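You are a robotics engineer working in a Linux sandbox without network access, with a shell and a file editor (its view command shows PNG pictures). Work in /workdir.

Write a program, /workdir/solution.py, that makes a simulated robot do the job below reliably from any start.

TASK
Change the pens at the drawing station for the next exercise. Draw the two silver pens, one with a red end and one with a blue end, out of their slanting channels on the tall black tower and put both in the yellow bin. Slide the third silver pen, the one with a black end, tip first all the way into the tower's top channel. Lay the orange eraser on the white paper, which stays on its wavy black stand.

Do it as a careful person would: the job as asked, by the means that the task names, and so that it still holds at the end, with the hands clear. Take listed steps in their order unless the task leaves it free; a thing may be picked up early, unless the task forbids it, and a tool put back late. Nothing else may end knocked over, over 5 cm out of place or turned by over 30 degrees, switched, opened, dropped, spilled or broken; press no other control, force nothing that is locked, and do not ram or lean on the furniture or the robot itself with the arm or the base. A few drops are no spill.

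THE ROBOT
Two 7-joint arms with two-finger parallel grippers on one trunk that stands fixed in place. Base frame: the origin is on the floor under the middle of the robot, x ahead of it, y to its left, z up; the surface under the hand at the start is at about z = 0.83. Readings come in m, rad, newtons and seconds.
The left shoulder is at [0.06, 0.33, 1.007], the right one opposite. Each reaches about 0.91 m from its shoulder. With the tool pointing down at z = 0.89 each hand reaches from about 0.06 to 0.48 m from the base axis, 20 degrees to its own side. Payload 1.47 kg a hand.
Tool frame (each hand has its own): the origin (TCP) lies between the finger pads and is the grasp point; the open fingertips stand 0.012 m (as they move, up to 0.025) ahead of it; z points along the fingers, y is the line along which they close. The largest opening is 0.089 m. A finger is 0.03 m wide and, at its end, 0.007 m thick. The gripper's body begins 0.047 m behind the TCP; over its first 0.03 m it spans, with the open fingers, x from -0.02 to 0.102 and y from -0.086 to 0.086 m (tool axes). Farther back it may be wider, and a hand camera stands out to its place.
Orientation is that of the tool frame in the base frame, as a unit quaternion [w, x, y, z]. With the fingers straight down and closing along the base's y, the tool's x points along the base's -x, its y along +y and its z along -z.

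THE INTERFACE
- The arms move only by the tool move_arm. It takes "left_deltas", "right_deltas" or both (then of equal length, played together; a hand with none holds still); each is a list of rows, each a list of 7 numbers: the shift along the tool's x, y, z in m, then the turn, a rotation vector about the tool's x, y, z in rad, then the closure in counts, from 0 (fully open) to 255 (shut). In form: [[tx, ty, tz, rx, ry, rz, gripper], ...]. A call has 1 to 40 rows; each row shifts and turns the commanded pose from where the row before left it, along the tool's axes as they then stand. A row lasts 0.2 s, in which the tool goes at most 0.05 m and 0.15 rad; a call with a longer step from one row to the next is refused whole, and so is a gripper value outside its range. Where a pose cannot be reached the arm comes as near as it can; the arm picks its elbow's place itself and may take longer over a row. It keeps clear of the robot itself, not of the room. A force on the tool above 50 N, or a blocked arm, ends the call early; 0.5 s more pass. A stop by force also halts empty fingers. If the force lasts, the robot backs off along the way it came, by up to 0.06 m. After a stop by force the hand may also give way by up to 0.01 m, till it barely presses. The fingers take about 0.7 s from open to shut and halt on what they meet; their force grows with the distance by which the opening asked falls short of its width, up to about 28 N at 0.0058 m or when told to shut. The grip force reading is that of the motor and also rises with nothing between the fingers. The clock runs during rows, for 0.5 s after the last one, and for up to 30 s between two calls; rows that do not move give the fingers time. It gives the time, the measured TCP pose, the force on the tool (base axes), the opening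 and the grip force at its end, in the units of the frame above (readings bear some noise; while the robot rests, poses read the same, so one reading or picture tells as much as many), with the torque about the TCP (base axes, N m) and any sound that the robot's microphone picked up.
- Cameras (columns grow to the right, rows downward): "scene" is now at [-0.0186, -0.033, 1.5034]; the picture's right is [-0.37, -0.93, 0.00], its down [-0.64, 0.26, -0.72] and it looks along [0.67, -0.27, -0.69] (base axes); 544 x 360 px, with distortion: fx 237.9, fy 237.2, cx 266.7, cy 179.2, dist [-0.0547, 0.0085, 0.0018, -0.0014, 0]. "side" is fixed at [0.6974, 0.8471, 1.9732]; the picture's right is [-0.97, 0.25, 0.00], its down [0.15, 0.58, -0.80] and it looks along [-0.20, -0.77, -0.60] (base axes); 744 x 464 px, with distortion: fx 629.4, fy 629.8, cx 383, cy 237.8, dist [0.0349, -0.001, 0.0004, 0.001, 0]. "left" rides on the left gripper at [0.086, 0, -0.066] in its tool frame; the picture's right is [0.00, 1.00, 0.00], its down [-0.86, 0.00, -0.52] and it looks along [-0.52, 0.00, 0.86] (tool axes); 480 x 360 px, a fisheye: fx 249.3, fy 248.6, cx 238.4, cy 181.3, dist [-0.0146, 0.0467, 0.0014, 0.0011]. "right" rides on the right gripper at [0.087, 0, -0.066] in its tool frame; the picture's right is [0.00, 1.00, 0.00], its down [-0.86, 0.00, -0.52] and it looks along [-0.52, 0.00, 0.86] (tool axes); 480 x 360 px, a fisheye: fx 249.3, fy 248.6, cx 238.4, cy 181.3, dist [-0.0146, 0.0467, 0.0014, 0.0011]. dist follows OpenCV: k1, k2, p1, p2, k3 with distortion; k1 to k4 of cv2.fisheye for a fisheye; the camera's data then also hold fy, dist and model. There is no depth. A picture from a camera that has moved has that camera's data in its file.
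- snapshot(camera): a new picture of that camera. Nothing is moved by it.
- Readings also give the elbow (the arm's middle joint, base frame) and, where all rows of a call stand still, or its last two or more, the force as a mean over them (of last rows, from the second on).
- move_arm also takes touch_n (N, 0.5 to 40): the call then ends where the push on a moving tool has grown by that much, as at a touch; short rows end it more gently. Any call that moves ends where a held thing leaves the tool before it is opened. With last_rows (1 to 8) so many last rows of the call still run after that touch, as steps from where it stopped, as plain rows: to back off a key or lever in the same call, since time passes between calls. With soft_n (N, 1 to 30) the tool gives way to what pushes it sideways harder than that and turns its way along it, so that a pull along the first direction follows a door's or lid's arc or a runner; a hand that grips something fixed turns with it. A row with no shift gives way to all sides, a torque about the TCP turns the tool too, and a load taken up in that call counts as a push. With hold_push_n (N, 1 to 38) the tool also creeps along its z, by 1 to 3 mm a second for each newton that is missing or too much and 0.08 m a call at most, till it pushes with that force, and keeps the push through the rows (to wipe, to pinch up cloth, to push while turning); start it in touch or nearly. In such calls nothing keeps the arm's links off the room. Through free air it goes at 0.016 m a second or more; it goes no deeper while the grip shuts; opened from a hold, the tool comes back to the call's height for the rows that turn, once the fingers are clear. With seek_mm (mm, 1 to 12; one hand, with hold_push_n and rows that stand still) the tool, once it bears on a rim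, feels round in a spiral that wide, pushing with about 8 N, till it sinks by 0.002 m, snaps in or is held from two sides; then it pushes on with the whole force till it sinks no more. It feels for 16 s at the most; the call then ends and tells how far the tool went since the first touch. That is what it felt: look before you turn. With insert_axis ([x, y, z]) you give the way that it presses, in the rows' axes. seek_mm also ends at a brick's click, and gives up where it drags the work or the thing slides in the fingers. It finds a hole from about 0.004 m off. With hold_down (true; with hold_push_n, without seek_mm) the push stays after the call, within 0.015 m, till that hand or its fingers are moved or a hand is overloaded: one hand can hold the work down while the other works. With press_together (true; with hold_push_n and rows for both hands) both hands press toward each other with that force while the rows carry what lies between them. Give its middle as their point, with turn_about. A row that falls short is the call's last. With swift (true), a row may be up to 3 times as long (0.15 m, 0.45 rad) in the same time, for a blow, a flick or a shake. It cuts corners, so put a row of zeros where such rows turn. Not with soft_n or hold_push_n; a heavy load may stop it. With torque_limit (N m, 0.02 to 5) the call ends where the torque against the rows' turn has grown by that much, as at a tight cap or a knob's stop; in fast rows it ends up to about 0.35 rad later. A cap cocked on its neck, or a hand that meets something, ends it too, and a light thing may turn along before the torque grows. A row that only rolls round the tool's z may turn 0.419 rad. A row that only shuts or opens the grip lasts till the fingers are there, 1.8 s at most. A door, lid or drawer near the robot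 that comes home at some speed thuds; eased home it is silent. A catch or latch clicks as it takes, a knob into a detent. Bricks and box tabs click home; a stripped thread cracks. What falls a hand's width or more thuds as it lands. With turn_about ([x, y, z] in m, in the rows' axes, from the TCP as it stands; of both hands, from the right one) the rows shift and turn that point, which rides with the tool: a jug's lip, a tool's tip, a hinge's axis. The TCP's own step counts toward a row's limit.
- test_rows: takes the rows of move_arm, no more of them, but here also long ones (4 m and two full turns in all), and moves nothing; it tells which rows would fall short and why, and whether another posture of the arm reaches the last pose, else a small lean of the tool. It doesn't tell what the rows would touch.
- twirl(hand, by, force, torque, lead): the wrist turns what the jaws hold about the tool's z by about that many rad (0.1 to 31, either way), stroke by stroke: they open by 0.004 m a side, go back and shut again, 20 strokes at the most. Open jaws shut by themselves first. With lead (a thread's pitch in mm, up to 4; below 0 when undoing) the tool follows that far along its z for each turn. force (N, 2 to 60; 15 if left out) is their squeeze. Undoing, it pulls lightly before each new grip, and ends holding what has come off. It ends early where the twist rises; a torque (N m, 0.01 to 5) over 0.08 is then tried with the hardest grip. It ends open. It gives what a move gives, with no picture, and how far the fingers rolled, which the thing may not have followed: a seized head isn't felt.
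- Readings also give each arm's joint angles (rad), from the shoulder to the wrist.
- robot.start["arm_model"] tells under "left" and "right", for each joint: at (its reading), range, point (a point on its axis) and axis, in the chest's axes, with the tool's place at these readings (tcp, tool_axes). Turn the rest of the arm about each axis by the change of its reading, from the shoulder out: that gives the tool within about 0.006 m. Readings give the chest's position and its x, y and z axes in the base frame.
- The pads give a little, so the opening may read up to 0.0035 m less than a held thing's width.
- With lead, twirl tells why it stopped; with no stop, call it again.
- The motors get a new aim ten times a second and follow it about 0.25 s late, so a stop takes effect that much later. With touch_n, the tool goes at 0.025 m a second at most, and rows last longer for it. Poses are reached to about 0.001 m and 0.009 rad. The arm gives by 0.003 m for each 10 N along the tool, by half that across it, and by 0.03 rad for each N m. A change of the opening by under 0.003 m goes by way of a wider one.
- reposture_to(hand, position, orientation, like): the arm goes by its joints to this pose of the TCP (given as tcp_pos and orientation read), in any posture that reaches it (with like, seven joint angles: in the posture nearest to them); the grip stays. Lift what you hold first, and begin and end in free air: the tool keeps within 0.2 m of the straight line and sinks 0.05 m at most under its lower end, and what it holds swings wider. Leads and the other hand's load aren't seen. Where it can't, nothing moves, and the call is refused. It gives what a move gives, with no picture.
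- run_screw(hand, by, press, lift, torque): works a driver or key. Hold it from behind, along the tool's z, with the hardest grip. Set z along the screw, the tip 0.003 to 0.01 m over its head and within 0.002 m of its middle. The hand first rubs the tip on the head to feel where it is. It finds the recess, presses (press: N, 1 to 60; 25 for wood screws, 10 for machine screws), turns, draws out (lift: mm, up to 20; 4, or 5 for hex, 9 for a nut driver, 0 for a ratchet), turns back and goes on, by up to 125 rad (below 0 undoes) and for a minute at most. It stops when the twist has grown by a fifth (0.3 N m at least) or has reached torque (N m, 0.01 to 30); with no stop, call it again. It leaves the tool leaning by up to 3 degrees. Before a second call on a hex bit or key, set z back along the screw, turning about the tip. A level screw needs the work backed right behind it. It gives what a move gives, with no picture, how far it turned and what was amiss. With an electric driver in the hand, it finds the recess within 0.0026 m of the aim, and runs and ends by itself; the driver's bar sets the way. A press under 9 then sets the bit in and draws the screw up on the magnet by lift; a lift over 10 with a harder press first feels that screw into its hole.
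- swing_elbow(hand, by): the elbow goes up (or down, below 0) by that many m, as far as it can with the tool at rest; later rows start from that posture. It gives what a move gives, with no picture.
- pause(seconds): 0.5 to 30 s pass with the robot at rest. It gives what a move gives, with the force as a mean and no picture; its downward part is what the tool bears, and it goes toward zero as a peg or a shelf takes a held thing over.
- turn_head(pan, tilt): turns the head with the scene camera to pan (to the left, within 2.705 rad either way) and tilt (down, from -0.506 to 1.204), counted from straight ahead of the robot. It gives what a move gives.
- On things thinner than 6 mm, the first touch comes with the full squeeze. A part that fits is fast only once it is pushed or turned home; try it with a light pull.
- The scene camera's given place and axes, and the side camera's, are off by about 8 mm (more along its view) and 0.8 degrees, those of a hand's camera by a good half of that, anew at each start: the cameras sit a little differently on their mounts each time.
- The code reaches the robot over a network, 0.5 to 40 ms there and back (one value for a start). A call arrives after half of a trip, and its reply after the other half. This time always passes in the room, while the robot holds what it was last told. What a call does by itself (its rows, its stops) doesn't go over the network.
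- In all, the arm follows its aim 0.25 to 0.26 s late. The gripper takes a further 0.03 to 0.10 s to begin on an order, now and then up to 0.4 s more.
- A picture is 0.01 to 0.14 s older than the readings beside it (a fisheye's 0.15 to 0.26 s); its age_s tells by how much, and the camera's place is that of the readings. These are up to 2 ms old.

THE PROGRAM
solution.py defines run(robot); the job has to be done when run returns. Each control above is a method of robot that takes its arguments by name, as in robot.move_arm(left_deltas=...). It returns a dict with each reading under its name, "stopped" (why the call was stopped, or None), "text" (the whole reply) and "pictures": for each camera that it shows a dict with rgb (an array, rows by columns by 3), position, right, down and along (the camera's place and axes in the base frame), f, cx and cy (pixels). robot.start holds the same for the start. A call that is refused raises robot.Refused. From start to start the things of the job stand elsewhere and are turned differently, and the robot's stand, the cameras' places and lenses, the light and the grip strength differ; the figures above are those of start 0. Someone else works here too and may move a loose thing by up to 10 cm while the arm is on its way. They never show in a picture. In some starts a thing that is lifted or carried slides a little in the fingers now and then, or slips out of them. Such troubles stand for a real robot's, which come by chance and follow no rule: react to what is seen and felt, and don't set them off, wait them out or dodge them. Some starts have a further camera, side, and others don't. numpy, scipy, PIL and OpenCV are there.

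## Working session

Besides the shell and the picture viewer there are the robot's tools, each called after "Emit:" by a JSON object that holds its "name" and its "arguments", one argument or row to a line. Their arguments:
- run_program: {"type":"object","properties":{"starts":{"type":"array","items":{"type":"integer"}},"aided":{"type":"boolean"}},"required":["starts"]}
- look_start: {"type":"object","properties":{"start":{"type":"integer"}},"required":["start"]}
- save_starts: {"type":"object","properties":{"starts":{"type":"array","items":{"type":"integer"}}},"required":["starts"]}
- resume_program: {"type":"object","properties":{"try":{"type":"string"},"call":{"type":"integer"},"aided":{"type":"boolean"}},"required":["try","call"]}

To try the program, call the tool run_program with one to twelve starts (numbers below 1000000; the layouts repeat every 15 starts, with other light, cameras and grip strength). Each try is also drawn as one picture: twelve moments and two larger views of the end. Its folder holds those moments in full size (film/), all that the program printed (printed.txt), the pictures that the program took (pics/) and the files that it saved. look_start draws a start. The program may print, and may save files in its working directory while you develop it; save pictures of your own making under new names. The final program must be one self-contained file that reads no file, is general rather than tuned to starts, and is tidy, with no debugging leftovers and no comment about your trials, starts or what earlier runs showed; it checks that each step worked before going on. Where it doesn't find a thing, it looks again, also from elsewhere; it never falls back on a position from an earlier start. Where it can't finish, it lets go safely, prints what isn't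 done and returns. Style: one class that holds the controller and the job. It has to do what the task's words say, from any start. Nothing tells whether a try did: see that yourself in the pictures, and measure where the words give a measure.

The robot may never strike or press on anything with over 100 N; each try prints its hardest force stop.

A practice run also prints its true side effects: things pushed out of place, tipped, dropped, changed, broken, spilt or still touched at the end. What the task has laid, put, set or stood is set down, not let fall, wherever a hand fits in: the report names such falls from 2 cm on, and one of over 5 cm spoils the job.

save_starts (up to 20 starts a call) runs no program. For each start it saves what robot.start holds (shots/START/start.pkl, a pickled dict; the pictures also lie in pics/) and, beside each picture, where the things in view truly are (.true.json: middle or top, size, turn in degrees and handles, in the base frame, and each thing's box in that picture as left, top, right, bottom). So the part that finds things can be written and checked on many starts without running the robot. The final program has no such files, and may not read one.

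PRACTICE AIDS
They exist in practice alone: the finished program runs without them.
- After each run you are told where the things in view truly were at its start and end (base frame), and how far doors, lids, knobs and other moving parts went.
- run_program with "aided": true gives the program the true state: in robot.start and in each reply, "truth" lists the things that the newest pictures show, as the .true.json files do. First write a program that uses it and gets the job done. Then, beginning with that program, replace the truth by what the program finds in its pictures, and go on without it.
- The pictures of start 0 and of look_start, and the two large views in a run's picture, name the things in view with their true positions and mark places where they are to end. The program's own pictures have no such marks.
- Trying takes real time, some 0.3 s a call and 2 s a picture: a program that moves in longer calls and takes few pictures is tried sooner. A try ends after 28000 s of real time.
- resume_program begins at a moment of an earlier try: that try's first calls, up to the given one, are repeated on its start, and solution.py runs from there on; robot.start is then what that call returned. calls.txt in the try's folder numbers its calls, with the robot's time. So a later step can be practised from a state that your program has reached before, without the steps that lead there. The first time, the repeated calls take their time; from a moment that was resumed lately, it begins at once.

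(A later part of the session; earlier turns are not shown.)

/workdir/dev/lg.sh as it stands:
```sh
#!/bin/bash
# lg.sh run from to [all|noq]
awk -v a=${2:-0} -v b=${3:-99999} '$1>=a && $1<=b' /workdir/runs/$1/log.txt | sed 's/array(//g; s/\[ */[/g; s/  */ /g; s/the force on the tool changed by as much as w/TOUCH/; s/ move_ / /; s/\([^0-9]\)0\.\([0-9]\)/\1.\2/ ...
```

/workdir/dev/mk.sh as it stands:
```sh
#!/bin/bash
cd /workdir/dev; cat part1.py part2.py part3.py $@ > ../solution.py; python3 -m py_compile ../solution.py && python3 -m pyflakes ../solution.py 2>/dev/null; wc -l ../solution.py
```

Emit:
{"name": "run_program", "arguments": {
  "starts": [105,111,116,117,118,119,120,121,122,123,124,125],
  "aided": true
}}

```text
start 105: the program ran to its end; ended at 382 s after 241 calls; force stops 0; side effects: none; picture: runs/028_start105/film.png
truly, at the start (base frame, m): red plotting pen middle [0.625, -0.365, 1.187], turned -29.0 degrees; parts bin middle [0.296, -0.487, 0.892], turned 87.0 degrees; blue plotting pen middle [0.627, -0.362, 1.129], turned 35.0 degrees; black plotting pen middle [0.35, -0.112, 0.839], turned 90.0 degrees; top pen channel top [0.691, -0.363, 1.162], turned 0.0 degrees; eraser middle [0.279, 0.008, 0.836], turned 97.0 degrees; white paper middle [0.613, -0.01, 0.969]; aluminium cube middle [0.389, 0.347, 0.85], turned 91.0 degrees; aluminium cube middle [0.389, 0.305, 0.85], turned 90.0 degrees; aluminium cube middle [0.389, 0.389, 0.85], turned 89.0 degrees; aluminium cube middle [0.431, 0.347, 0.85], turned 91.0 degrees; aluminium cube middle [0.431, 0.305, 0.85], turned 89.0 degrees; aluminium cube middle [0.431, 0.389, 0.85], turned 89.0 degrees; aluminium cube middle [0.473, 0.347, 0.85], turned 90.0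 degrees; aluminium cube middle [0.473, 0.305, 0.85], turned 89.0 degrees; silver cube tray middle [0.431, 0.347, 0.835], turned 90.0 degrees
truly, at the end (base frame, m): red plotting pen middle [0.28, -0.487, 0.843], turned 85.0 degrees; parts bin middle [0.296, -0.487, 0.892], turned 87.0 degrees; blue plotting pen middle [0.281, -0.506, 0.851], turned 101.0 degrees; black plotting pen middle [0.627, -0.363, 1.187], turned 34.0 degrees; top pen channel top [0.691, -0.363, 1.162], turned 0.0 degrees; eraser middle [0.599, -0.026, 0.97], turned 28.0 degrees; white paper middle [0.613, -0.01, 0.969]; reference pin middle [0.664, -0.165, 1.459], slid to 0.0 (shut 0.0, open 0.035); aluminium cube middle [0.389, 0.347, 0.85], turned 91.0 degrees; aluminium cube middle [0.389, 0.305, 0.85], turned 90.0 degrees; aluminium cube middle [0.389, 0.389, 0.85], turned 89.0 degrees; aluminium cube middle [0.431, 0.347, 0.85], turned 91.0 degrees; aluminium cube middle [0.431, 0.305, 0.85], turned 89.0 degrees; aluminium cube middle [0.431, 0.389, 0.85], turned 89.0 degrees; aluminium cube middle [0.473, 0.347, 0.85], turned 90.0 degrees; aluminium cube middle [0.473, 0.305, 0.85], turned 89.0 degrees
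truly, parts that move: reference pin slides from 0 (shut) to 35 (open) mm: 0 at the start, 0 to 0 on the way, 0 at the end
Setback: the black pen slipped out of the fingers
Setback: the fingers did not get the black pen as planned
The job is done.

start 111: the program ran to its end; ended at 307 s after 194 calls; force stops 0; side effects: none; picture: runs/028_start111/film.png
truly, at the start (base frame, m): red plotting pen middle [0.725, -0.465, 1.187], turned -29.0 degrees; parts bin middle [0.447, -0.514, 0.892], turned 98.0 degrees; blue plotting pen middle [0.727, -0.462, 1.129], turned 35.0 degrees; black plotting pen middle [0.45, -0.212, 0.839], turned 90.0 degrees; top pen channel top [0.791, -0.463, 1.162], turned 0.0 degrees; eraser middle [0.385, -0.088, 0.836], turned 41.0 degrees; white paper middle [0.713, -0.11, 0.969]; aluminium cube middle [0.489, 0.289, 0.85], turned 89.0 degrees; aluminium cube middle [0.489, 0.247, 0.85], turned 91.0 degrees; aluminium cube middle [0.489, 0.205, 0.85], turned 90.0 degrees; aluminium cube middle [0.531, 0.289, 0.85], turned 89.0 degrees; aluminium cube middle [0.531, 0.247, 0.85], turned 91.0 degrees; aluminium cube middle [0.531, 0.205, 0.85], turned 89.0 degrees
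truly, at the end (base frame, m): red plotting pen middle [0.436, -0.54, 0.843], turned 99.0 degrees; parts bin middle [0.447, -0.514, 0.892], turned 98.0 degrees; blue plotting pen middle [0.43, -0.496, 0.843], turned 98.0 degrees; black plotting pen middle [0.727, -0.462, 1.187], turned 97.0 degrees; top pen channel top [0.791, -0.463, 1.162], turned 0.0 degrees; eraser middle [0.695, -0.12, 0.969], turned 18.0 degrees; white paper middle [0.712, -0.109, 0.969]; reference pin middle [0.764, -0.265, 1.459], slid to 0.0 (shut 0.0, open 0.035); aluminium cube middle [0.489, 0.289, 0.85], turned 89.0 degrees; aluminium cube middle [0.489, 0.247, 0.85], turned 91.0 degrees; aluminium cube middle [0.489, 0.205, 0.85], turned 90.0 degrees; aluminium cube middle [0.531, 0.289, 0.85], turned 89.0 degrees; aluminium cube middle [0.531, 0.247, 0.85], turned 91.0 degrees; aluminium cube middle [0.531, 0.205, 0.85], turned 89.0 degrees
truly, parts that move: reference pin slides from 0 (shut) to 35 (open) mm: 0 at the start, 0 to 0 on the way, 0 at the end
Setback: the eraser slipped out of the fingers
Setback: the eraser slipped out of the fingers
The job is done.

start 116: the program ran to its end; ended at 227 s after 136 calls; force stops 0; side effects: none; picture: runs/028_start116/film.png
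truly, at the start (base frame, m): red plotting pen middle [0.725, -0.465, 1.187], turned -29.0 degrees; parts bin middle [0.38, -0.484, 0.892], turned 6.0 degrees; blue plotting pen middle [0.727, -0.462, 1.129], turned 35.0 degrees; black plotting pen middle [0.45, -0.212, 0.839], turned 90.0 degrees; top pen channel top [0.791, -0.463, 1.162], turned 0.0 degrees; eraser middle [0.353, -0.269, 0.836], turned -47.0 degrees; white paper middle [0.713, -0.11, 0.969]; aluminium cube middle [0.489, 0.289, 0.85], turned 89.0 degrees; aluminium cube middle [0.489, 0.247, 0.85], turned 91.0 degrees; aluminium cube middle [0.489, 0.205, 0.85], turned 90.0 degrees; aluminium cube middle [0.531, 0.289, 0.85], turned 89.0 degrees; aluminium cube middle [0.531, 0.247, 0.85], turned 91.0 degrees; aluminium cube middle [0.531, 0.205, 0.85], turned 89.0 degrees
truly, at the end (base frame, m): red plotting pen middle [0.356, -0.474, 0.843], turned 5.0 degrees; parts bin middle [0.38, -0.484, 0.892], turned 6.0 degrees; blue plotting pen middle [0.398, -0.468, 0.843], turned 9.0 degrees; black plotting pen middle [0.728, -0.463, 1.186], turned 87.0 degrees; top pen channel top [0.791, -0.463, 1.162], turned 0.0 degrees; eraser middle [0.694, -0.115, 0.969], turned 48.0 degrees; white paper middle [0.713, -0.11, 0.969]; reference pin middle [0.764, -0.265, 1.459], slid to 0.0 (shut 0.0, open 0.035); aluminium cube middle [0.489, 0.289, 0.85], turned 89.0 degrees; aluminium cube middle [0.489, 0.247, 0.85], turned 91.0 degrees; aluminium cube middle [0.489, 0.205, 0.85], turned 90.0 degrees; aluminium cube middle [0.531, 0.289, 0.85], turned 89.0 degrees; aluminium cube middle [0.531, 0.247, 0.85], turned 91.0 degrees; aluminium cube middle [0.531, 0.205, 0.85], turned 89.0 degrees
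truly, parts that move: reference pin slides from 0 (shut) to 35 (open) mm: 0 at the start, 0 to 0 on the way, 0 at the end
The job is done.

start 117: the program ran to its end; ended at 221 s after 130 calls; force stops 0; side effects: none; picture: runs/028_start117/film.png
truly, at the start (base frame, m): red plotting pen middle [0.725, -0.515, 1.187], turned -29.0 degrees; parts bin middle [0.516, -0.507, 0.892], turned 179.0 degrees; blue plotting pen middle [0.727, -0.512, 1.129], turned 35.0 degrees; black plotting pen middle [0.45, -0.262, 0.839], turned 90.0 degrees; top pen channel top [0.791, -0.513, 1.162], turned 0.0 degrees; eraser middle [0.354, -0.25, 0.836], turned 111.0 degrees; white paper middle [0.713, -0.16, 0.969]; aluminium cube middle [0.489, 0.239, 0.85], turned 89.0 degrees; aluminium cube middle [0.489, 0.197, 0.85], turned 91.0 degrees; aluminium cube middle [0.531, 0.239, 0.85], turned 89.0 degrees; aluminium cube middle [0.489, 0.155, 0.85], turned 90.0 degrees
truly, at the end (base frame, m): red plotting pen middle [0.54, -0.519, 0.843], turned 178.0 degrees; parts bin middle [0.516, -0.507, 0.892], turned 179.0 degrees; blue plotting pen middle [0.499, -0.519, 0.843], turned -179.0 degrees; black plotting pen middle [0.728, -0.514, 1.186], turned 93.0 degrees; top pen channel top [0.791, -0.513, 1.162], turned 0.0 degrees; eraser middle [0.679, -0.179, 0.971], turned -137.0 degrees; white paper middle [0.713, -0.16, 0.969]; reference pin middle [0.764, -0.315, 1.459], slid to 0.0 (shut 0.0, open 0.035); aluminium cube middle [0.489, 0.239, 0.85], turned 89.0 degrees; aluminium cube middle [0.489, 0.197, 0.85], turned 91.0 degrees; aluminium cube middle [0.531, 0.239, 0.85], turned 89.0 degrees; aluminium cube middle [0.489,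 0.155, 0.85], turned 90.0 degrees
truly, parts that move: reference pin slides from 0 (shut) to 35 (open) mm: 0 at the start, 0 to 0 on the way, 0 at the end
The job is done.

start 118: the program ran to its end; ended at 213 s after 132 calls; force stops 0; side effects: none; picture: runs/028_start118/film.png
truly, at the start (base frame, m): red plotting pen middle [0.725, -0.465, 1.187], turned -29.0 degrees; parts bin middle [0.466, -0.46, 0.892], turned -60.0 degrees; blue plotting pen middle [0.727, -0.462, 1.129], turned 35.0 degrees; black plotting pen middle [0.45, -0.212, 0.839], turned 90.0 degrees; top pen channel top [0.791, -0.463, 1.162], turned 0.0 degrees; eraser middle [0.359, -0.175, 0.836], turned 14.0 degrees; white paper middle [0.713, -0.11, 0.969]; aluminium cube middle [0.489, 0.289, 0.85], turned 89.0 degrees; aluminium cube middle [0.489, 0.247, 0.85], turned 91.0 degrees; aluminium cube middle [0.489, 0.205, 0.85], turned 90.0 degrees; aluminium cube middle [0.531, 0.289, 0.85], turned 89.0 degrees; aluminium cube middle [0.531, 0.247, 0.85], turned 91.0 degrees; aluminium cube middle [0.531, 0.205, 0.85], turned 89.0 degrees
truly, at the end (base frame, m): red plotting pen middle [0.464, -0.434, 0.843], turned -60.0 degrees; parts bin middle [0.466, -0.46, 0.892], turned -60.0 degrees; blue plotting pen middle [0.489, -0.475, 0.843], turned -61.0 degrees; black plotting pen middle [0.727, -0.463, 1.186], turned 98.0 degrees; top pen channel top [0.791, -0.463, 1.162], turned 0.0 degrees; eraser middle [0.696, -0.121, 0.97], turned 18.0 degrees; white paper middle [0.713, -0.109, 0.969]; reference pin middle [0.764, -0.265, 1.459], slid to 0.0 (shut 0.0, open 0.035); aluminium cube middle [0.489, 0.289, 0.85], turned 89.0 degrees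; aluminium cube middle [0.489, 0.247, 0.85], turned 91.0 degrees; aluminium cube middle [0.489, 0.205, 0.85], turned 90.0 degrees; aluminium cube middle [0.531, 0.289, 0.85], turned 89.0 degrees; aluminium cube middle [0.531, 0.247, 0.85], turned 91.0 degrees; aluminium cube middle [0.531, 0.205, 0.85], turned 89.0 degrees
truly, parts that move: reference pin slides from 0 (shut) to 35 (open) mm: 0 at the start, 0 to 0 on the way, 0 at the end
The job is done.

start 119: the program ran to its end; ended at 237 s after 136 calls; force stops 0; side effects: none; picture: runs/028_start119/film.png
truly, at the start (base frame, m): red plotting pen middle [0.675, -0.465, 1.187], turned -29.0 degrees; parts bin middle [0.389, -0.455, 0.892], turned 157.0 degrees; blue plotting pen middle [0.677, -0.462, 1.129], turned 35.0 degrees; black plotting pen middle [0.4, -0.212, 0.839], turned 90.0 degrees; top pen channel top [0.741, -0.463, 1.162], turned 0.0 degrees; eraser middle [0.509, -0.254, 0.836], turned 160.0 degrees; white paper middle [0.663, -0.11, 0.969]; aluminium cube middle [0.439, 0.289, 0.85], turned 89.0 degrees; aluminium cube middle [0.439, 0.247, 0.85], turned 91.0 degrees; aluminium cube middle [0.481, 0.289, 0.85], turned 89.0 degrees; aluminium cube middle [0.439, 0.205, 0.85], turned 90.0 degrees; aluminium cube middle [0.481, 0.247, 0.85], turned 91.0 degrees; aluminium cube middle [0.481, 0.205, 0.85], turned 89.0 degrees; aluminium cube middle [0.523, 0.289, 0.85], turned 91.0 degrees; silver cube tray middle [0.481, 0.247, 0.835], turned 90.0 degrees; aluminium cube middle [0.523, 0.247, 0.85], turned 90.0 degrees
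truly, at the end (base frame, m): red plotting pen middle [0.401, -0.48, 0.843], turned 155.0 degrees; parts bin middle [0.389, -0.455, 0.892], turned 157.0 degrees; blue plotting pen middle [0.362, -0.46, 0.843], turned 156.0 degrees; black plotting pen middle [0.677, -0.463, 1.187], turned 96.0 degrees; top pen channel top [0.741, -0.463, 1.162], turned 0.0 degrees; eraser middle [0.641, -0.134, 0.972], turned -103.0 degrees; white paper middle [0.663, -0.108, 0.968]; reference pin middle [0.714, -0.265, 1.459], slid to 0.0 (shut 0.0, open 0.035); aluminium cube middle [0.439, 0.289, 0.85], turned 89.0 degrees; aluminium cube middle [0.439, 0.247, 0.85], turned 91.0 degrees; aluminium cube middle [0.481, 0.289, 0.85], turned 89.0 degrees; aluminium cube middle [0.439, 0.205, 0.85], turned 90.0 degrees; aluminium cube middle [0.481, 0.247, 0.85], turned 91.0 degrees; aluminium cube middle [0.481, 0.205, 0.85], turned 89.0 degrees; aluminium cube middle [0.523, 0.289, 0.85], turned 91.0 degrees; silver cube tray middle [0.481, 0.247, 0.835], turned 90.0 degrees
truly, parts that move: reference pin slides from 0 (shut) to 35 (open) mm: 0 at the start, 0 to 0 on the way, 0 at the end
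The job is done.

start 120: the program ran to its end; ended at 311 s after 195 calls; force stops 0; side effects: none; picture: runs/028_start120/film.png
truly, at the start (base frame, m): red plotting pen middle [0.625, -0.365, 1.187], turned -29.0 degrees; parts bin middle [0.296, -0.487, 0.892], turned 87.0 degrees; blue plotting pen middle [0.627, -0.362, 1.129], turned 35.0 degrees; black plotting pen middle [0.35, -0.112, 0.839], turned 90.0 degrees; top pen channel top [0.691, -0.363, 1.162], turned 0.0 degrees; eraser middle [0.279, 0.008, 0.836], turned 97.0 degrees; white paper middle [0.613, -0.01, 0.969]; aluminium cube middle [0.389, 0.347, 0.85], turned 91.0 degrees; aluminium cube middle [0.389, 0.305, 0.85], turned 90.0 degrees; aluminium cube middle [0.389, 0.389, 0.85], turned 89.0 degrees; aluminium cube middle [0.431, 0.347, 0.85], turned 91.0 degrees; aluminium cube middle [0.431, 0.305, 0.85], turned 89.0 degrees; aluminium cube middle [0.431, 0.389, 0.85], turned 89.0 degrees; aluminium cube middle [0.473, 0.347, 0.85], turned 90.0 degrees; aluminium cube middle [0.473, 0.305, 0.85], turned 89.0 degrees; silver cube tray middle [0.431, 0.347, 0.835], turned 90.0 degrees
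truly, at the end (base frame, m): red plotting pen middle [0.281, -0.485, 0.843], turned 84.0 degrees; parts bin middle [0.296, -0.487, 0.892], turned 87.0 degrees; blue plotting pen middle [0.273, -0.506, 0.851], turned 100.0 degrees; black plotting pen middle [0.628, -0.364, 1.186], turned 78.0 degrees; top pen channel top [0.691, -0.363, 1.162], turned 0.0 degrees; eraser middle [0.598, -0.027, 0.97], turned 28.0 degrees; white paper middle [0.608, -0.006, 0.968]; reference pin middle [0.664, -0.165, 1.459], slid to 0.0 (shut 0.0, open 0.035); aluminium cube middle [0.389, 0.347, 0.85], turned 91.0 degrees; aluminium cube middle [0.389, 0.305, 0.85], turned 90.0 degrees; aluminium cube middle [0.389, 0.389, 0.85], turned 89.0 degrees; aluminium cube middle [0.431, 0.347, 0.85], turned 91.0 degrees; aluminium cube middle [0.431, 0.305, 0.85], turned 89.0 degrees; aluminium cube middle [0.431, 0.389, 0.85], turned 89.0 degrees; aluminium cube middle [0.473, 0.347, 0.85], turned 90.0 degrees; aluminium cube middle [0.473, 0.305, 0.85], turned 89.0 degrees
truly, parts that move: reference pin slides from 0 (shut) to 35 (open) mm: 0 at the start, 0 to 0 on the way, 0 at the end
Setback: the fingers did not get the black pen as planned
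The job is done.

start 121: the program ran to its end; ended at 275 s after 165 calls; force stops 0; side effects: none; picture: runs/028_start121/film.png
truly, at the start (base frame, m): red plotting pen middle [0.675, -0.415, 1.187], turned -29.0 degrees; parts bin middle [0.378, -0.479, 0.892], turned 134.0 degrees; blue plotting pen middle [0.677, -0.412, 1.129], turned 35.0 degrees; black plotting pen middle [0.4, -0.162, 0.839], turned 90.0 degrees; top pen channel top [0.741, -0.413, 1.162], turned 0.0 degrees; eraser middle [0.312, -0.216, 0.836], turned -43.0 degrees; white paper middle [0.663, -0.06, 0.969]; aluminium cube middle [0.439, 0.339, 0.85], turned 89.0 degrees; aluminium cube middle [0.439, 0.297, 0.85], turned 91.0 degrees; aluminium cube middle [0.481, 0.339, 0.85], turned 89.0 degrees; aluminium cube middle [0.481, 0.297, 0.85], turned 91.0 degrees; aluminium cube middle [0.439, 0.255, 0.85], turned 90.0 degrees; aluminium cube middle [0.481, 0.255, 0.85], turned 89.0 degrees; aluminium cube middle [0.523, 0.339, 0.85], turned 91.0 degrees; aluminium cube middle [0.523, 0.297, 0.85], turned 90.0 degrees; aluminium cube middle [0.523, 0.255, 0.85], turned 89.0 degrees
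truly, at the end (base frame, m): red plotting pen middle [0.385, -0.503, 0.843], turned 134.0 degrees; parts bin middle [0.378, -0.479, 0.892], turned 134.0 degrees; blue plotting pen middle [0.354, -0.472, 0.843], turned 135.0 degrees; black plotting pen middle [0.678, -0.412, 1.186], turned 106.0 degrees; top pen channel top [0.741, -0.413, 1.162], turned 0.0 degrees; eraser middle [0.636, -0.066, 0.97], turned 84.0 degrees; white paper middle [0.663, -0.058, 0.968]; reference pin middle [0.714, -0.215, 1.459], slid to 0.0 (shut 0.0, open 0.035); aluminium cube middle [0.439, 0.339, 0.85], turned 89.0 degrees; aluminium cube middle [0.439, 0.297, 0.85], turned 91.0 degrees; aluminium cube middle [0.481, 0.339, 0.85], turned 89.0 degrees; aluminium cube middle [0.481, 0.297, 0.85], turned 91.0 degrees; aluminium cube middle [0.439, 0.255, 0.85], turned 90.0 degrees; aluminium cube middle [0.481, 0.255, 0.85], turned 89.0 degrees; aluminium cube middle [0.523, 0.339, 0.85], turned 91.0 degrees; aluminium cube middle [0.523, 0.297, 0.85], turned 90.0 degrees
truly, parts that move: reference pin slides from 0 (shut) to 35 (open) mm: 0 at the start, 0 to 0 on the way, 0 at the end
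Setback: the black pen slipped out of the fingers
The job is done.

start 122: the program ran to its end; ended at 278 s after 156 calls; force stops 0; side effects: none; picture: runs/028_start122/film.png
truly, at the start (base frame, m): red plotting pen middle [0.725, -0.515, 1.187], turned -29.0 degrees; parts bin middle [0.495, -0.486, 0.892], turned -57.0 degrees; blue plotting pen middle [0.727, -0.512, 1.129], turned 35.0 degrees; black plotting pen middle [0.45, -0.262, 0.839], turned 90.0 degrees; top pen channel top [0.791, -0.513, 1.162], turned 0.0 degrees; eraser middle [0.558, -0.156, 0.836], turned -134.0 degrees; white paper middle [0.713, -0.16, 0.969]; aluminium cube middle [0.489, 0.239, 0.85], turned 89.0 degrees; aluminium cube middle [0.489, 0.197, 0.85], turned 91.0 degrees; aluminium cube middle [0.531, 0.239, 0.85], turned 89.0 degrees; aluminium cube middle [0.489, 0.155, 0.85], turned 90.0 degrees
truly, at the end (base frame, m): red plotting pen middle [0.492, -0.458, 0.843], turned -58.0 degrees; parts bin middle [0.495, -0.486, 0.892], turned -57.0 degrees; blue plotting pen middle [0.517, -0.497, 0.843], turned -58.0 degrees; black plotting pen middle [0.728, -0.514, 1.186], turned 105.0 degrees; top pen channel top [0.791, -0.513, 1.162], turned 0.0 degrees; eraser middle [0.677, -0.165, 0.969], turned 136.0 degrees; white paper middle [0.713, -0.16, 0.969]; reference pin middle [0.764, -0.315, 1.459], slid to 0.0 (shut 0.0, open 0.035); aluminium cube middle [0.489, 0.239, 0.85], turned 89.0 degrees; aluminium cube middle [0.489, 0.197, 0.85], turned 91.0 degrees; aluminium cube middle [0.531, 0.239, 0.85], turned 89.0 degrees; aluminium cube middle [0.489, 0.155, 0.85], turned 90.0 degrees
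truly, parts that move: reference pin slides from 0 (shut) to 35 (open) mm: 0 at the start, 0 to 0 on the way, 0 at the end
The job is done.

start 123: the program ran to its end; ended at 275 s after 172 calls; force stops 0; side effects: none; picture: runs/028_start123/film.png
truly, at the start (base frame, m): red plotting pen middle [0.725, -0.465, 1.187], turned -29.0 degrees; parts bin middle [0.53, -0.462, 0.892], turned -16.0 degrees; blue plotting pen middle [0.727, -0.462, 1.129], turned 35.0 degrees; black plotting pen middle [0.45, -0.212, 0.839], turned 90.0 degrees; top pen channel top [0.791, -0.463, 1.162], turned 0.0 degrees; eraser middle [0.434, -0.072, 0.836], turned -174.0 degrees; white paper middle [0.713, -0.11, 0.969]; aluminium cube middle [0.489, 0.289, 0.85], turned 89.0 degrees; aluminium cube middle [0.489, 0.247, 0.85], turned 91.0 degrees; aluminium cube middle [0.531, 0.289, 0.85], turned 89.0 degrees; aluminium cube middle [0.531, 0.247, 0.85], turned 91.0 degrees; aluminium cube middle [0.489, 0.205, 0.85], turned 90.0 degrees; aluminium cube middle [0.573, 0.289, 0.85], turned 91.0 degrees; aluminium cube middle [0.531, 0.205, 0.85], turned 89.0 degrees; aluminium cube middle [0.573, 0.247, 0.85], turned 90.0 degrees; silver cube tray middle [0.531, 0.247, 0.835], turned 90.0 degrees
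truly, at the end (base frame, m): red plotting pen middle [0.511, -0.444, 0.843], turned -18.0 degrees; parts bin middle [0.53, -0.462, 0.892], turned -16.0 degrees; blue plotting pen middle [0.554, -0.452, 0.843], turned -16.0 degrees; black plotting pen middle [0.728, -0.463, 1.186], turned 89.0 degrees; top pen channel top [0.791, -0.463, 1.162], turned 0.0 degrees; eraser middle [0.674, -0.129, 0.97], turned -163.0 degrees; white paper middle [0.713, -0.109, 0.969]; reference pin middle [0.764, -0.265, 1.459], slid to 0.0 (shut 0.0, open 0.035); aluminium cube middle [0.489, 0.289, 0.85], turned 89.0 degrees; aluminium cube middle [0.489, 0.247, 0.85], turned 91.0 degrees; aluminium cube middle [0.531, 0.289, 0.85], turned 89.0 degrees; aluminium cube middle [0.531, 0.247, 0.85], turned 91.0 degrees; aluminium cube middle [0.489, 0.205, 0.85], turned 90.0 degrees; aluminium cube middle [0.573, 0.289, 0.85], turned 91.0 degrees; aluminium cube middle [0.531, 0.205, 0.85], turned 89.0 degrees; aluminium cube middle [0.573, 0.247, 0.85], turned 90.0 degrees
truly, parts that move: reference pin slides from 0 (shut) to 35 (open) mm: 0 at the start, 0 to 0 on the way, 0 at the end
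Setback: the red pen did not come out with the fingers
Setback: the fingers did not get the black pen as planned
The job is done.

start 124: the program ran to its end; ended at 282 s after 168 calls; force stops 0; side effects: none; picture: runs/028_start124/film.png
truly, at the start (base frame, m): red plotting pen middle [0.675, -0.465, 1.187], turned -29.0 degrees; parts bin middle [0.416, -0.498, 0.892], turned 104.0 degrees; blue plotting pen middle [0.677, -0.462, 1.129], turned 35.0 degrees; black plotting pen middle [0.4, -0.212, 0.839], turned 90.0 degrees; top pen channel top [0.741, -0.463, 1.162], turned 0.0 degrees; eraser middle [0.317, -0.104, 0.836], turned 115.0 degrees; white paper middle [0.663, -0.11, 0.969]; aluminium cube middle [0.439, 0.289, 0.85], turned 89.0 degrees; aluminium cube middle [0.439, 0.247, 0.85], turned 91.0 degrees; aluminium cube middle [0.481, 0.289, 0.85], turned 89.0 degrees; aluminium cube middle [0.439, 0.205, 0.85], turned 90.0 degrees; aluminium cube middle [0.481, 0.247, 0.85], turned 91.0 degrees; aluminium cube middle [0.481, 0.205, 0.85], turned 89.0 degrees; aluminium cube middle [0.523, 0.289, 0.85], turned 91.0 degrees; silver cube tray middle [0.481, 0.247, 0.835], turned 90.0 degrees; aluminium cube middle [0.523, 0.247, 0.85], turned 90.0 degrees
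truly, at the end (base frame, m): red plotting pen middle [0.406, -0.527, 0.843], turned 104.0 degrees; parts bin middle [0.417, -0.498, 0.892], turned 104.0 degrees; blue plotting pen middle [0.396, -0.483, 0.843], turned 104.0 degrees; black plotting pen middle [0.678, -0.464, 1.186], turned 93.0 degrees; top pen channel top [0.741, -0.463, 1.162], turned 0.0 degrees; eraser middle [0.644, -0.121, 0.969], turned 19.0 degrees; white paper middle [0.663, -0.111, 0.969]; reference pin middle [0.714, -0.265, 1.459], slid to 0.0 (shut 0.0, open 0.035); aluminium cube middle [0.439, 0.289, 0.85], turned 89.0 degrees; aluminium cube middle [0.439, 0.247, 0.85], turned 91.0 degrees; aluminium cube middle [0.481, 0.289, 0.85], turned 89.0 degrees; aluminium cube middle [0.439, 0.205, 0.85], turned 90.0 degrees; aluminium cube middle [0.481, 0.247, 0.85], turned 91.0 degrees; aluminium cube middle [0.481, 0.205, 0.85], turned 89.0 degrees; aluminium cube middle [0.523, 0.289, 0.85], turned 91.0 degrees; silver cube tray middle [0.481, 0.247, 0.835], turned 90.0 degrees
truly, parts that move: reference pin slides from 0 (shut) to 35 (open) mm: 0 at the start, 0 to 0 on the way, 0 at the end
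Setback: the fingers did not get the eraser as planned
The job is done.

start 125: the program ran to its end; ended at 286 s after 162 calls; force stops 0; side effects: none; picture: runs/028_start125/film.png
truly, at the start (base frame, m): red plotting pen middle [0.675, -0.515, 1.187], turned -29.0 degrees; parts bin middle [0.489, -0.614, 0.892], turned 88.0 degrees; blue plotting pen middle [0.677, -0.512, 1.129], turned 35.0 degrees; black plotting pen middle [0.4, -0.262, 0.839], turned 90.0 degrees; top pen channel top [0.741, -0.514, 1.162], turned 0.0 degrees; eraser middle [0.451, -0.343, 0.836], turned 121.0 degrees; white paper middle [0.663, -0.16, 0.969]; aluminium cube middle [0.439, 0.239, 0.85], turned 89.0 degrees; aluminium cube middle [0.439, 0.197, 0.85], turned 91.0 degrees; aluminium cube middle [0.481, 0.239, 0.85], turned 89.0 degrees; aluminium cube middle [0.481, 0.197, 0.85], turned 91.0 degrees; aluminium cube middle [0.439, 0.155, 0.85], turned 90.0 degrees; aluminium cube middle [0.523, 0.239, 0.85], turned 91.0 degrees; silver cube tray middle [0.481, 0.197, 0.835], turned 90.0 degrees; aluminium cube middle [0.481, 0.155, 0.85], turned 89.0 degrees; aluminium cube middle [0.523, 0.197, 0.85], turned 90.0 degrees
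truly, at the end (base frame, m): red plotting pen middle [0.476, -0.635, 0.843], turned 86.0 degrees; parts bin middle [0.489, -0.615, 0.892], turned 88.0 degrees; blue plotting pen middle [0.478, -0.592, 0.843], turned 87.0 degrees; black plotting pen middle [0.677, -0.513, 1.187], turned 142.0 degrees; top pen channel top [0.741, -0.514, 1.162], turned 0.0 degrees; eraser middle [0.657, -0.174, 0.97], turned -15.0 degrees; white paper middle [0.663, -0.16, 0.969]; reference pin middle [0.714, -0.315, 1.459], slid to 0.0 (shut 0.0, open 0.035); aluminium cube middle [0.439, 0.239, 0.85], turned 89.0 degrees; aluminium cube middle [0.439, 0.197, 0.85], turned 91.0 degrees; aluminium cube middle [0.481, 0.239, 0.85], turned 89.0 degrees; aluminium cube middle [0.481, 0.197, 0.85], turned 91.0 degrees; aluminium cube middle [0.439, 0.155, 0.85], turned 90.0 degrees; aluminium cube middle [0.523, 0.239, 0.85], turned 91.0 degrees; silver cube tray middle [0.481, 0.197, 0.835], turned 90.0 degrees; aluminium cube middle [0.481, 0.155, 0.85], turned 89.0 degrees
truly, parts that move: reference pin slides from 0 (shut) to 35 (open) mm: 0 at the start, 0 to 0 on the way, 0 at the end
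Setback: the black pen slipped out of the fingers
The job is done.
```

```bash
cd /workdir/dev; grep TOWER ../runs/028_start123/log.txt; ./lg.sh 028_start123 0 2000 noq | grep -A16 -m1 'draw_out>grip' | cut -c1-175; echo ....; ./lg.sh 028_start120 0 2000 noq | tail -22 | cut -c1-175
```

```text
24.3 TOWER [ 647.6 -464.4 1216.5] 0.06 [ 1.743 -0.288  2.737  3.798 -0.361 -2.589]
37.8 clear_pen>draw_out>grip [.468 -.455 1.139] F [.1, -.2, .5] w .0339 
41.5 travel>go_round>reach [.469 -.455 1.14 ] F [.7, .0, .0] w .0339 
43.4 travel>go_round>reach [.643 -.395 1.217] F [.3, .7, .9] w .0339 
44.3 go_round>reach>raise_elbow swing [.643 -.396 1.217] F [-.5, .0, .1] w .0339 
47.2 clear_pen>draw_out [.643 -.457 1.22 ] F [-.1, -.1, .6] w .0339 
48.0 clear_pen>draw_out [.647 -.458 1.219] F [.3, -.3, .3] w .0339 
48.9 clear_pen>draw_out>grip [.647 -.458 1.219] F [-.4, .6, -.5] w .0198 
50.0 clear_pen>draw_out [.632 -.457 1.224] F [.7, .2, 1.2] w .0194 
52.5 clear_pen>draw_out [.52 -.458 1.267] F [-.3, 1.3, .6] w .0 stopped in row 10 (right hand): the held thin 
53.6 draw_out>leave_channel>grip [.521 -.459 1.265] F [-.5, -.5, .1] w .0402 
54.7 draw_out>leave_channel>back_away [.519 -.401 1.266] F [.4, -.2, .6] w .0402 
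55.9 draw_out>push_home>grip [.519 -.401 1.266] F [.1, .6, -.4] w .0078 
56.6 travel>go_round>reach [.526 -.407 1.248] F [.3, 1.0, -.7] w .0078 
59.1 clear_pen>draw_out>push_home [.528 -.456 1.246] F [.1, .3, -.5] w .0078 
63.1 clear_pen>draw_out>push_home [.601 -.456 1.23 ] F [-.8, -.4, .6] w .0078 stopped in row 3 (right hand): the force on t 
65.6 clear_pen>draw_out>push_home [.635 -.457 1.218] F [-2.3, .8, 1.4] w .0078 stopped in row 2 (right hand): the force on t 
66.5 clear_pen>draw_out>push_home [.626 -.457 1.223] F [-.2, -.3, .1] w .0078 
....
283.8 lay_eraser>pick_up [.279 -.001 .916] F [.1, -.6, -1.2] w .0442 
286.8 lay_eraser>pick_up [.279 -.002 .856] F [-.6, -.7, .6] w .0442 
288.1 lay_eraser>pick_up>grip [.279 -.002 .856] F [-.4, -1.0, -.1] w .022 
289.0 lay_eraser>pick_up>back_away [.279 0. .886] F [-.1, .7, 1.4] w .022 
290.8 lay_eraser>pick_up>rise [.381 -.001 .886] F [.5, .3, .3] w .022 
292.7 lay_eraser>pick_up>rise [.378 0. 1.08 ] F [.0, .2, -.2] w .022 
292.7 PLAN 42 .0 [.59 -.034 .994] z [0. 0. -1.] yaw 29 room .0645
295.2 travel>go_round>reach [.59 -.035 1.106] F [1.0, -.1, .2] w .022 
296.0 go_round>reach>raise_elbow swing [.591 -.035 1.106] F [.4, .2, -.3] w .022 
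296.7 lay_eraser>set_down [.59 -.035 1.105] F [.2, 1.2, -.1] w .022 
297.4 lay_eraser>set_down [.59 -.034 1.105] F [-.3, -.2, -.3] w .022 
302.7 lay_eraser>set_down [.59 -.033 .994] F [.6, -.2, .0] w .022 stopped in row 4 (right hand): the force on t 
303.4 lay_eraser>set_down [.59 -.034 .997] F [.1, -.9, .1] w .022 
304.7 lay_eraser>set_down>grip [.59 -.034 .998] F [.0, .4, -.1] w .0341 
306.0 lay_eraser>set_down [.591 -.035 1.028] F [.6, .1, .4] w .0341 
307.5 lay_eraser>set_down [.59 -.033 1.104] F [-.3, -.6, .2] w .0341 
307.5 RET set_down True 
309.5 travel>go_round>reach [.468 -.055 1.243] F [-.6, .7, -.6] w .0341 
310.6 LOOK v024 find 
310.6 SPOT paper ([.614, -.011, .97 ]), 10) ([.608, -.006, .968], None, None)
310.6 RET is_seen_on_paper True 
310.6 RET lay_eraser None 
```

```bash
cd /workdir/dev; ./mk.sh; awk 'length > 120 {print FNR": "length}' ../solution.py; grep -n -i 'truth\|pickle\|open(\|trial\|debug\|todo' ../solution.py; grep -c '^class ' ../solution.py; python3 - <<'E'
import ast,re
s=open('/workdir/solution.py').read(); t=ast.parse(s)
names=[x.id for n in t.body if isinstance(n,ast.Assign) for x in n.targets]
names+=[f.name for n in t.body if isinstance(n,ast.ClassDef) for f in n.body if isinstance(f,ast.FunctionDef)]
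print('unused:',[n for n in names if len(re.findall(r'\b'+n+r'\b',s))<2 and n!='__init__'])
E
cp ../solution.py /workdir/dev/bak/final_a.py
```

```text
1364 ../solution.py
1
unused: []
```

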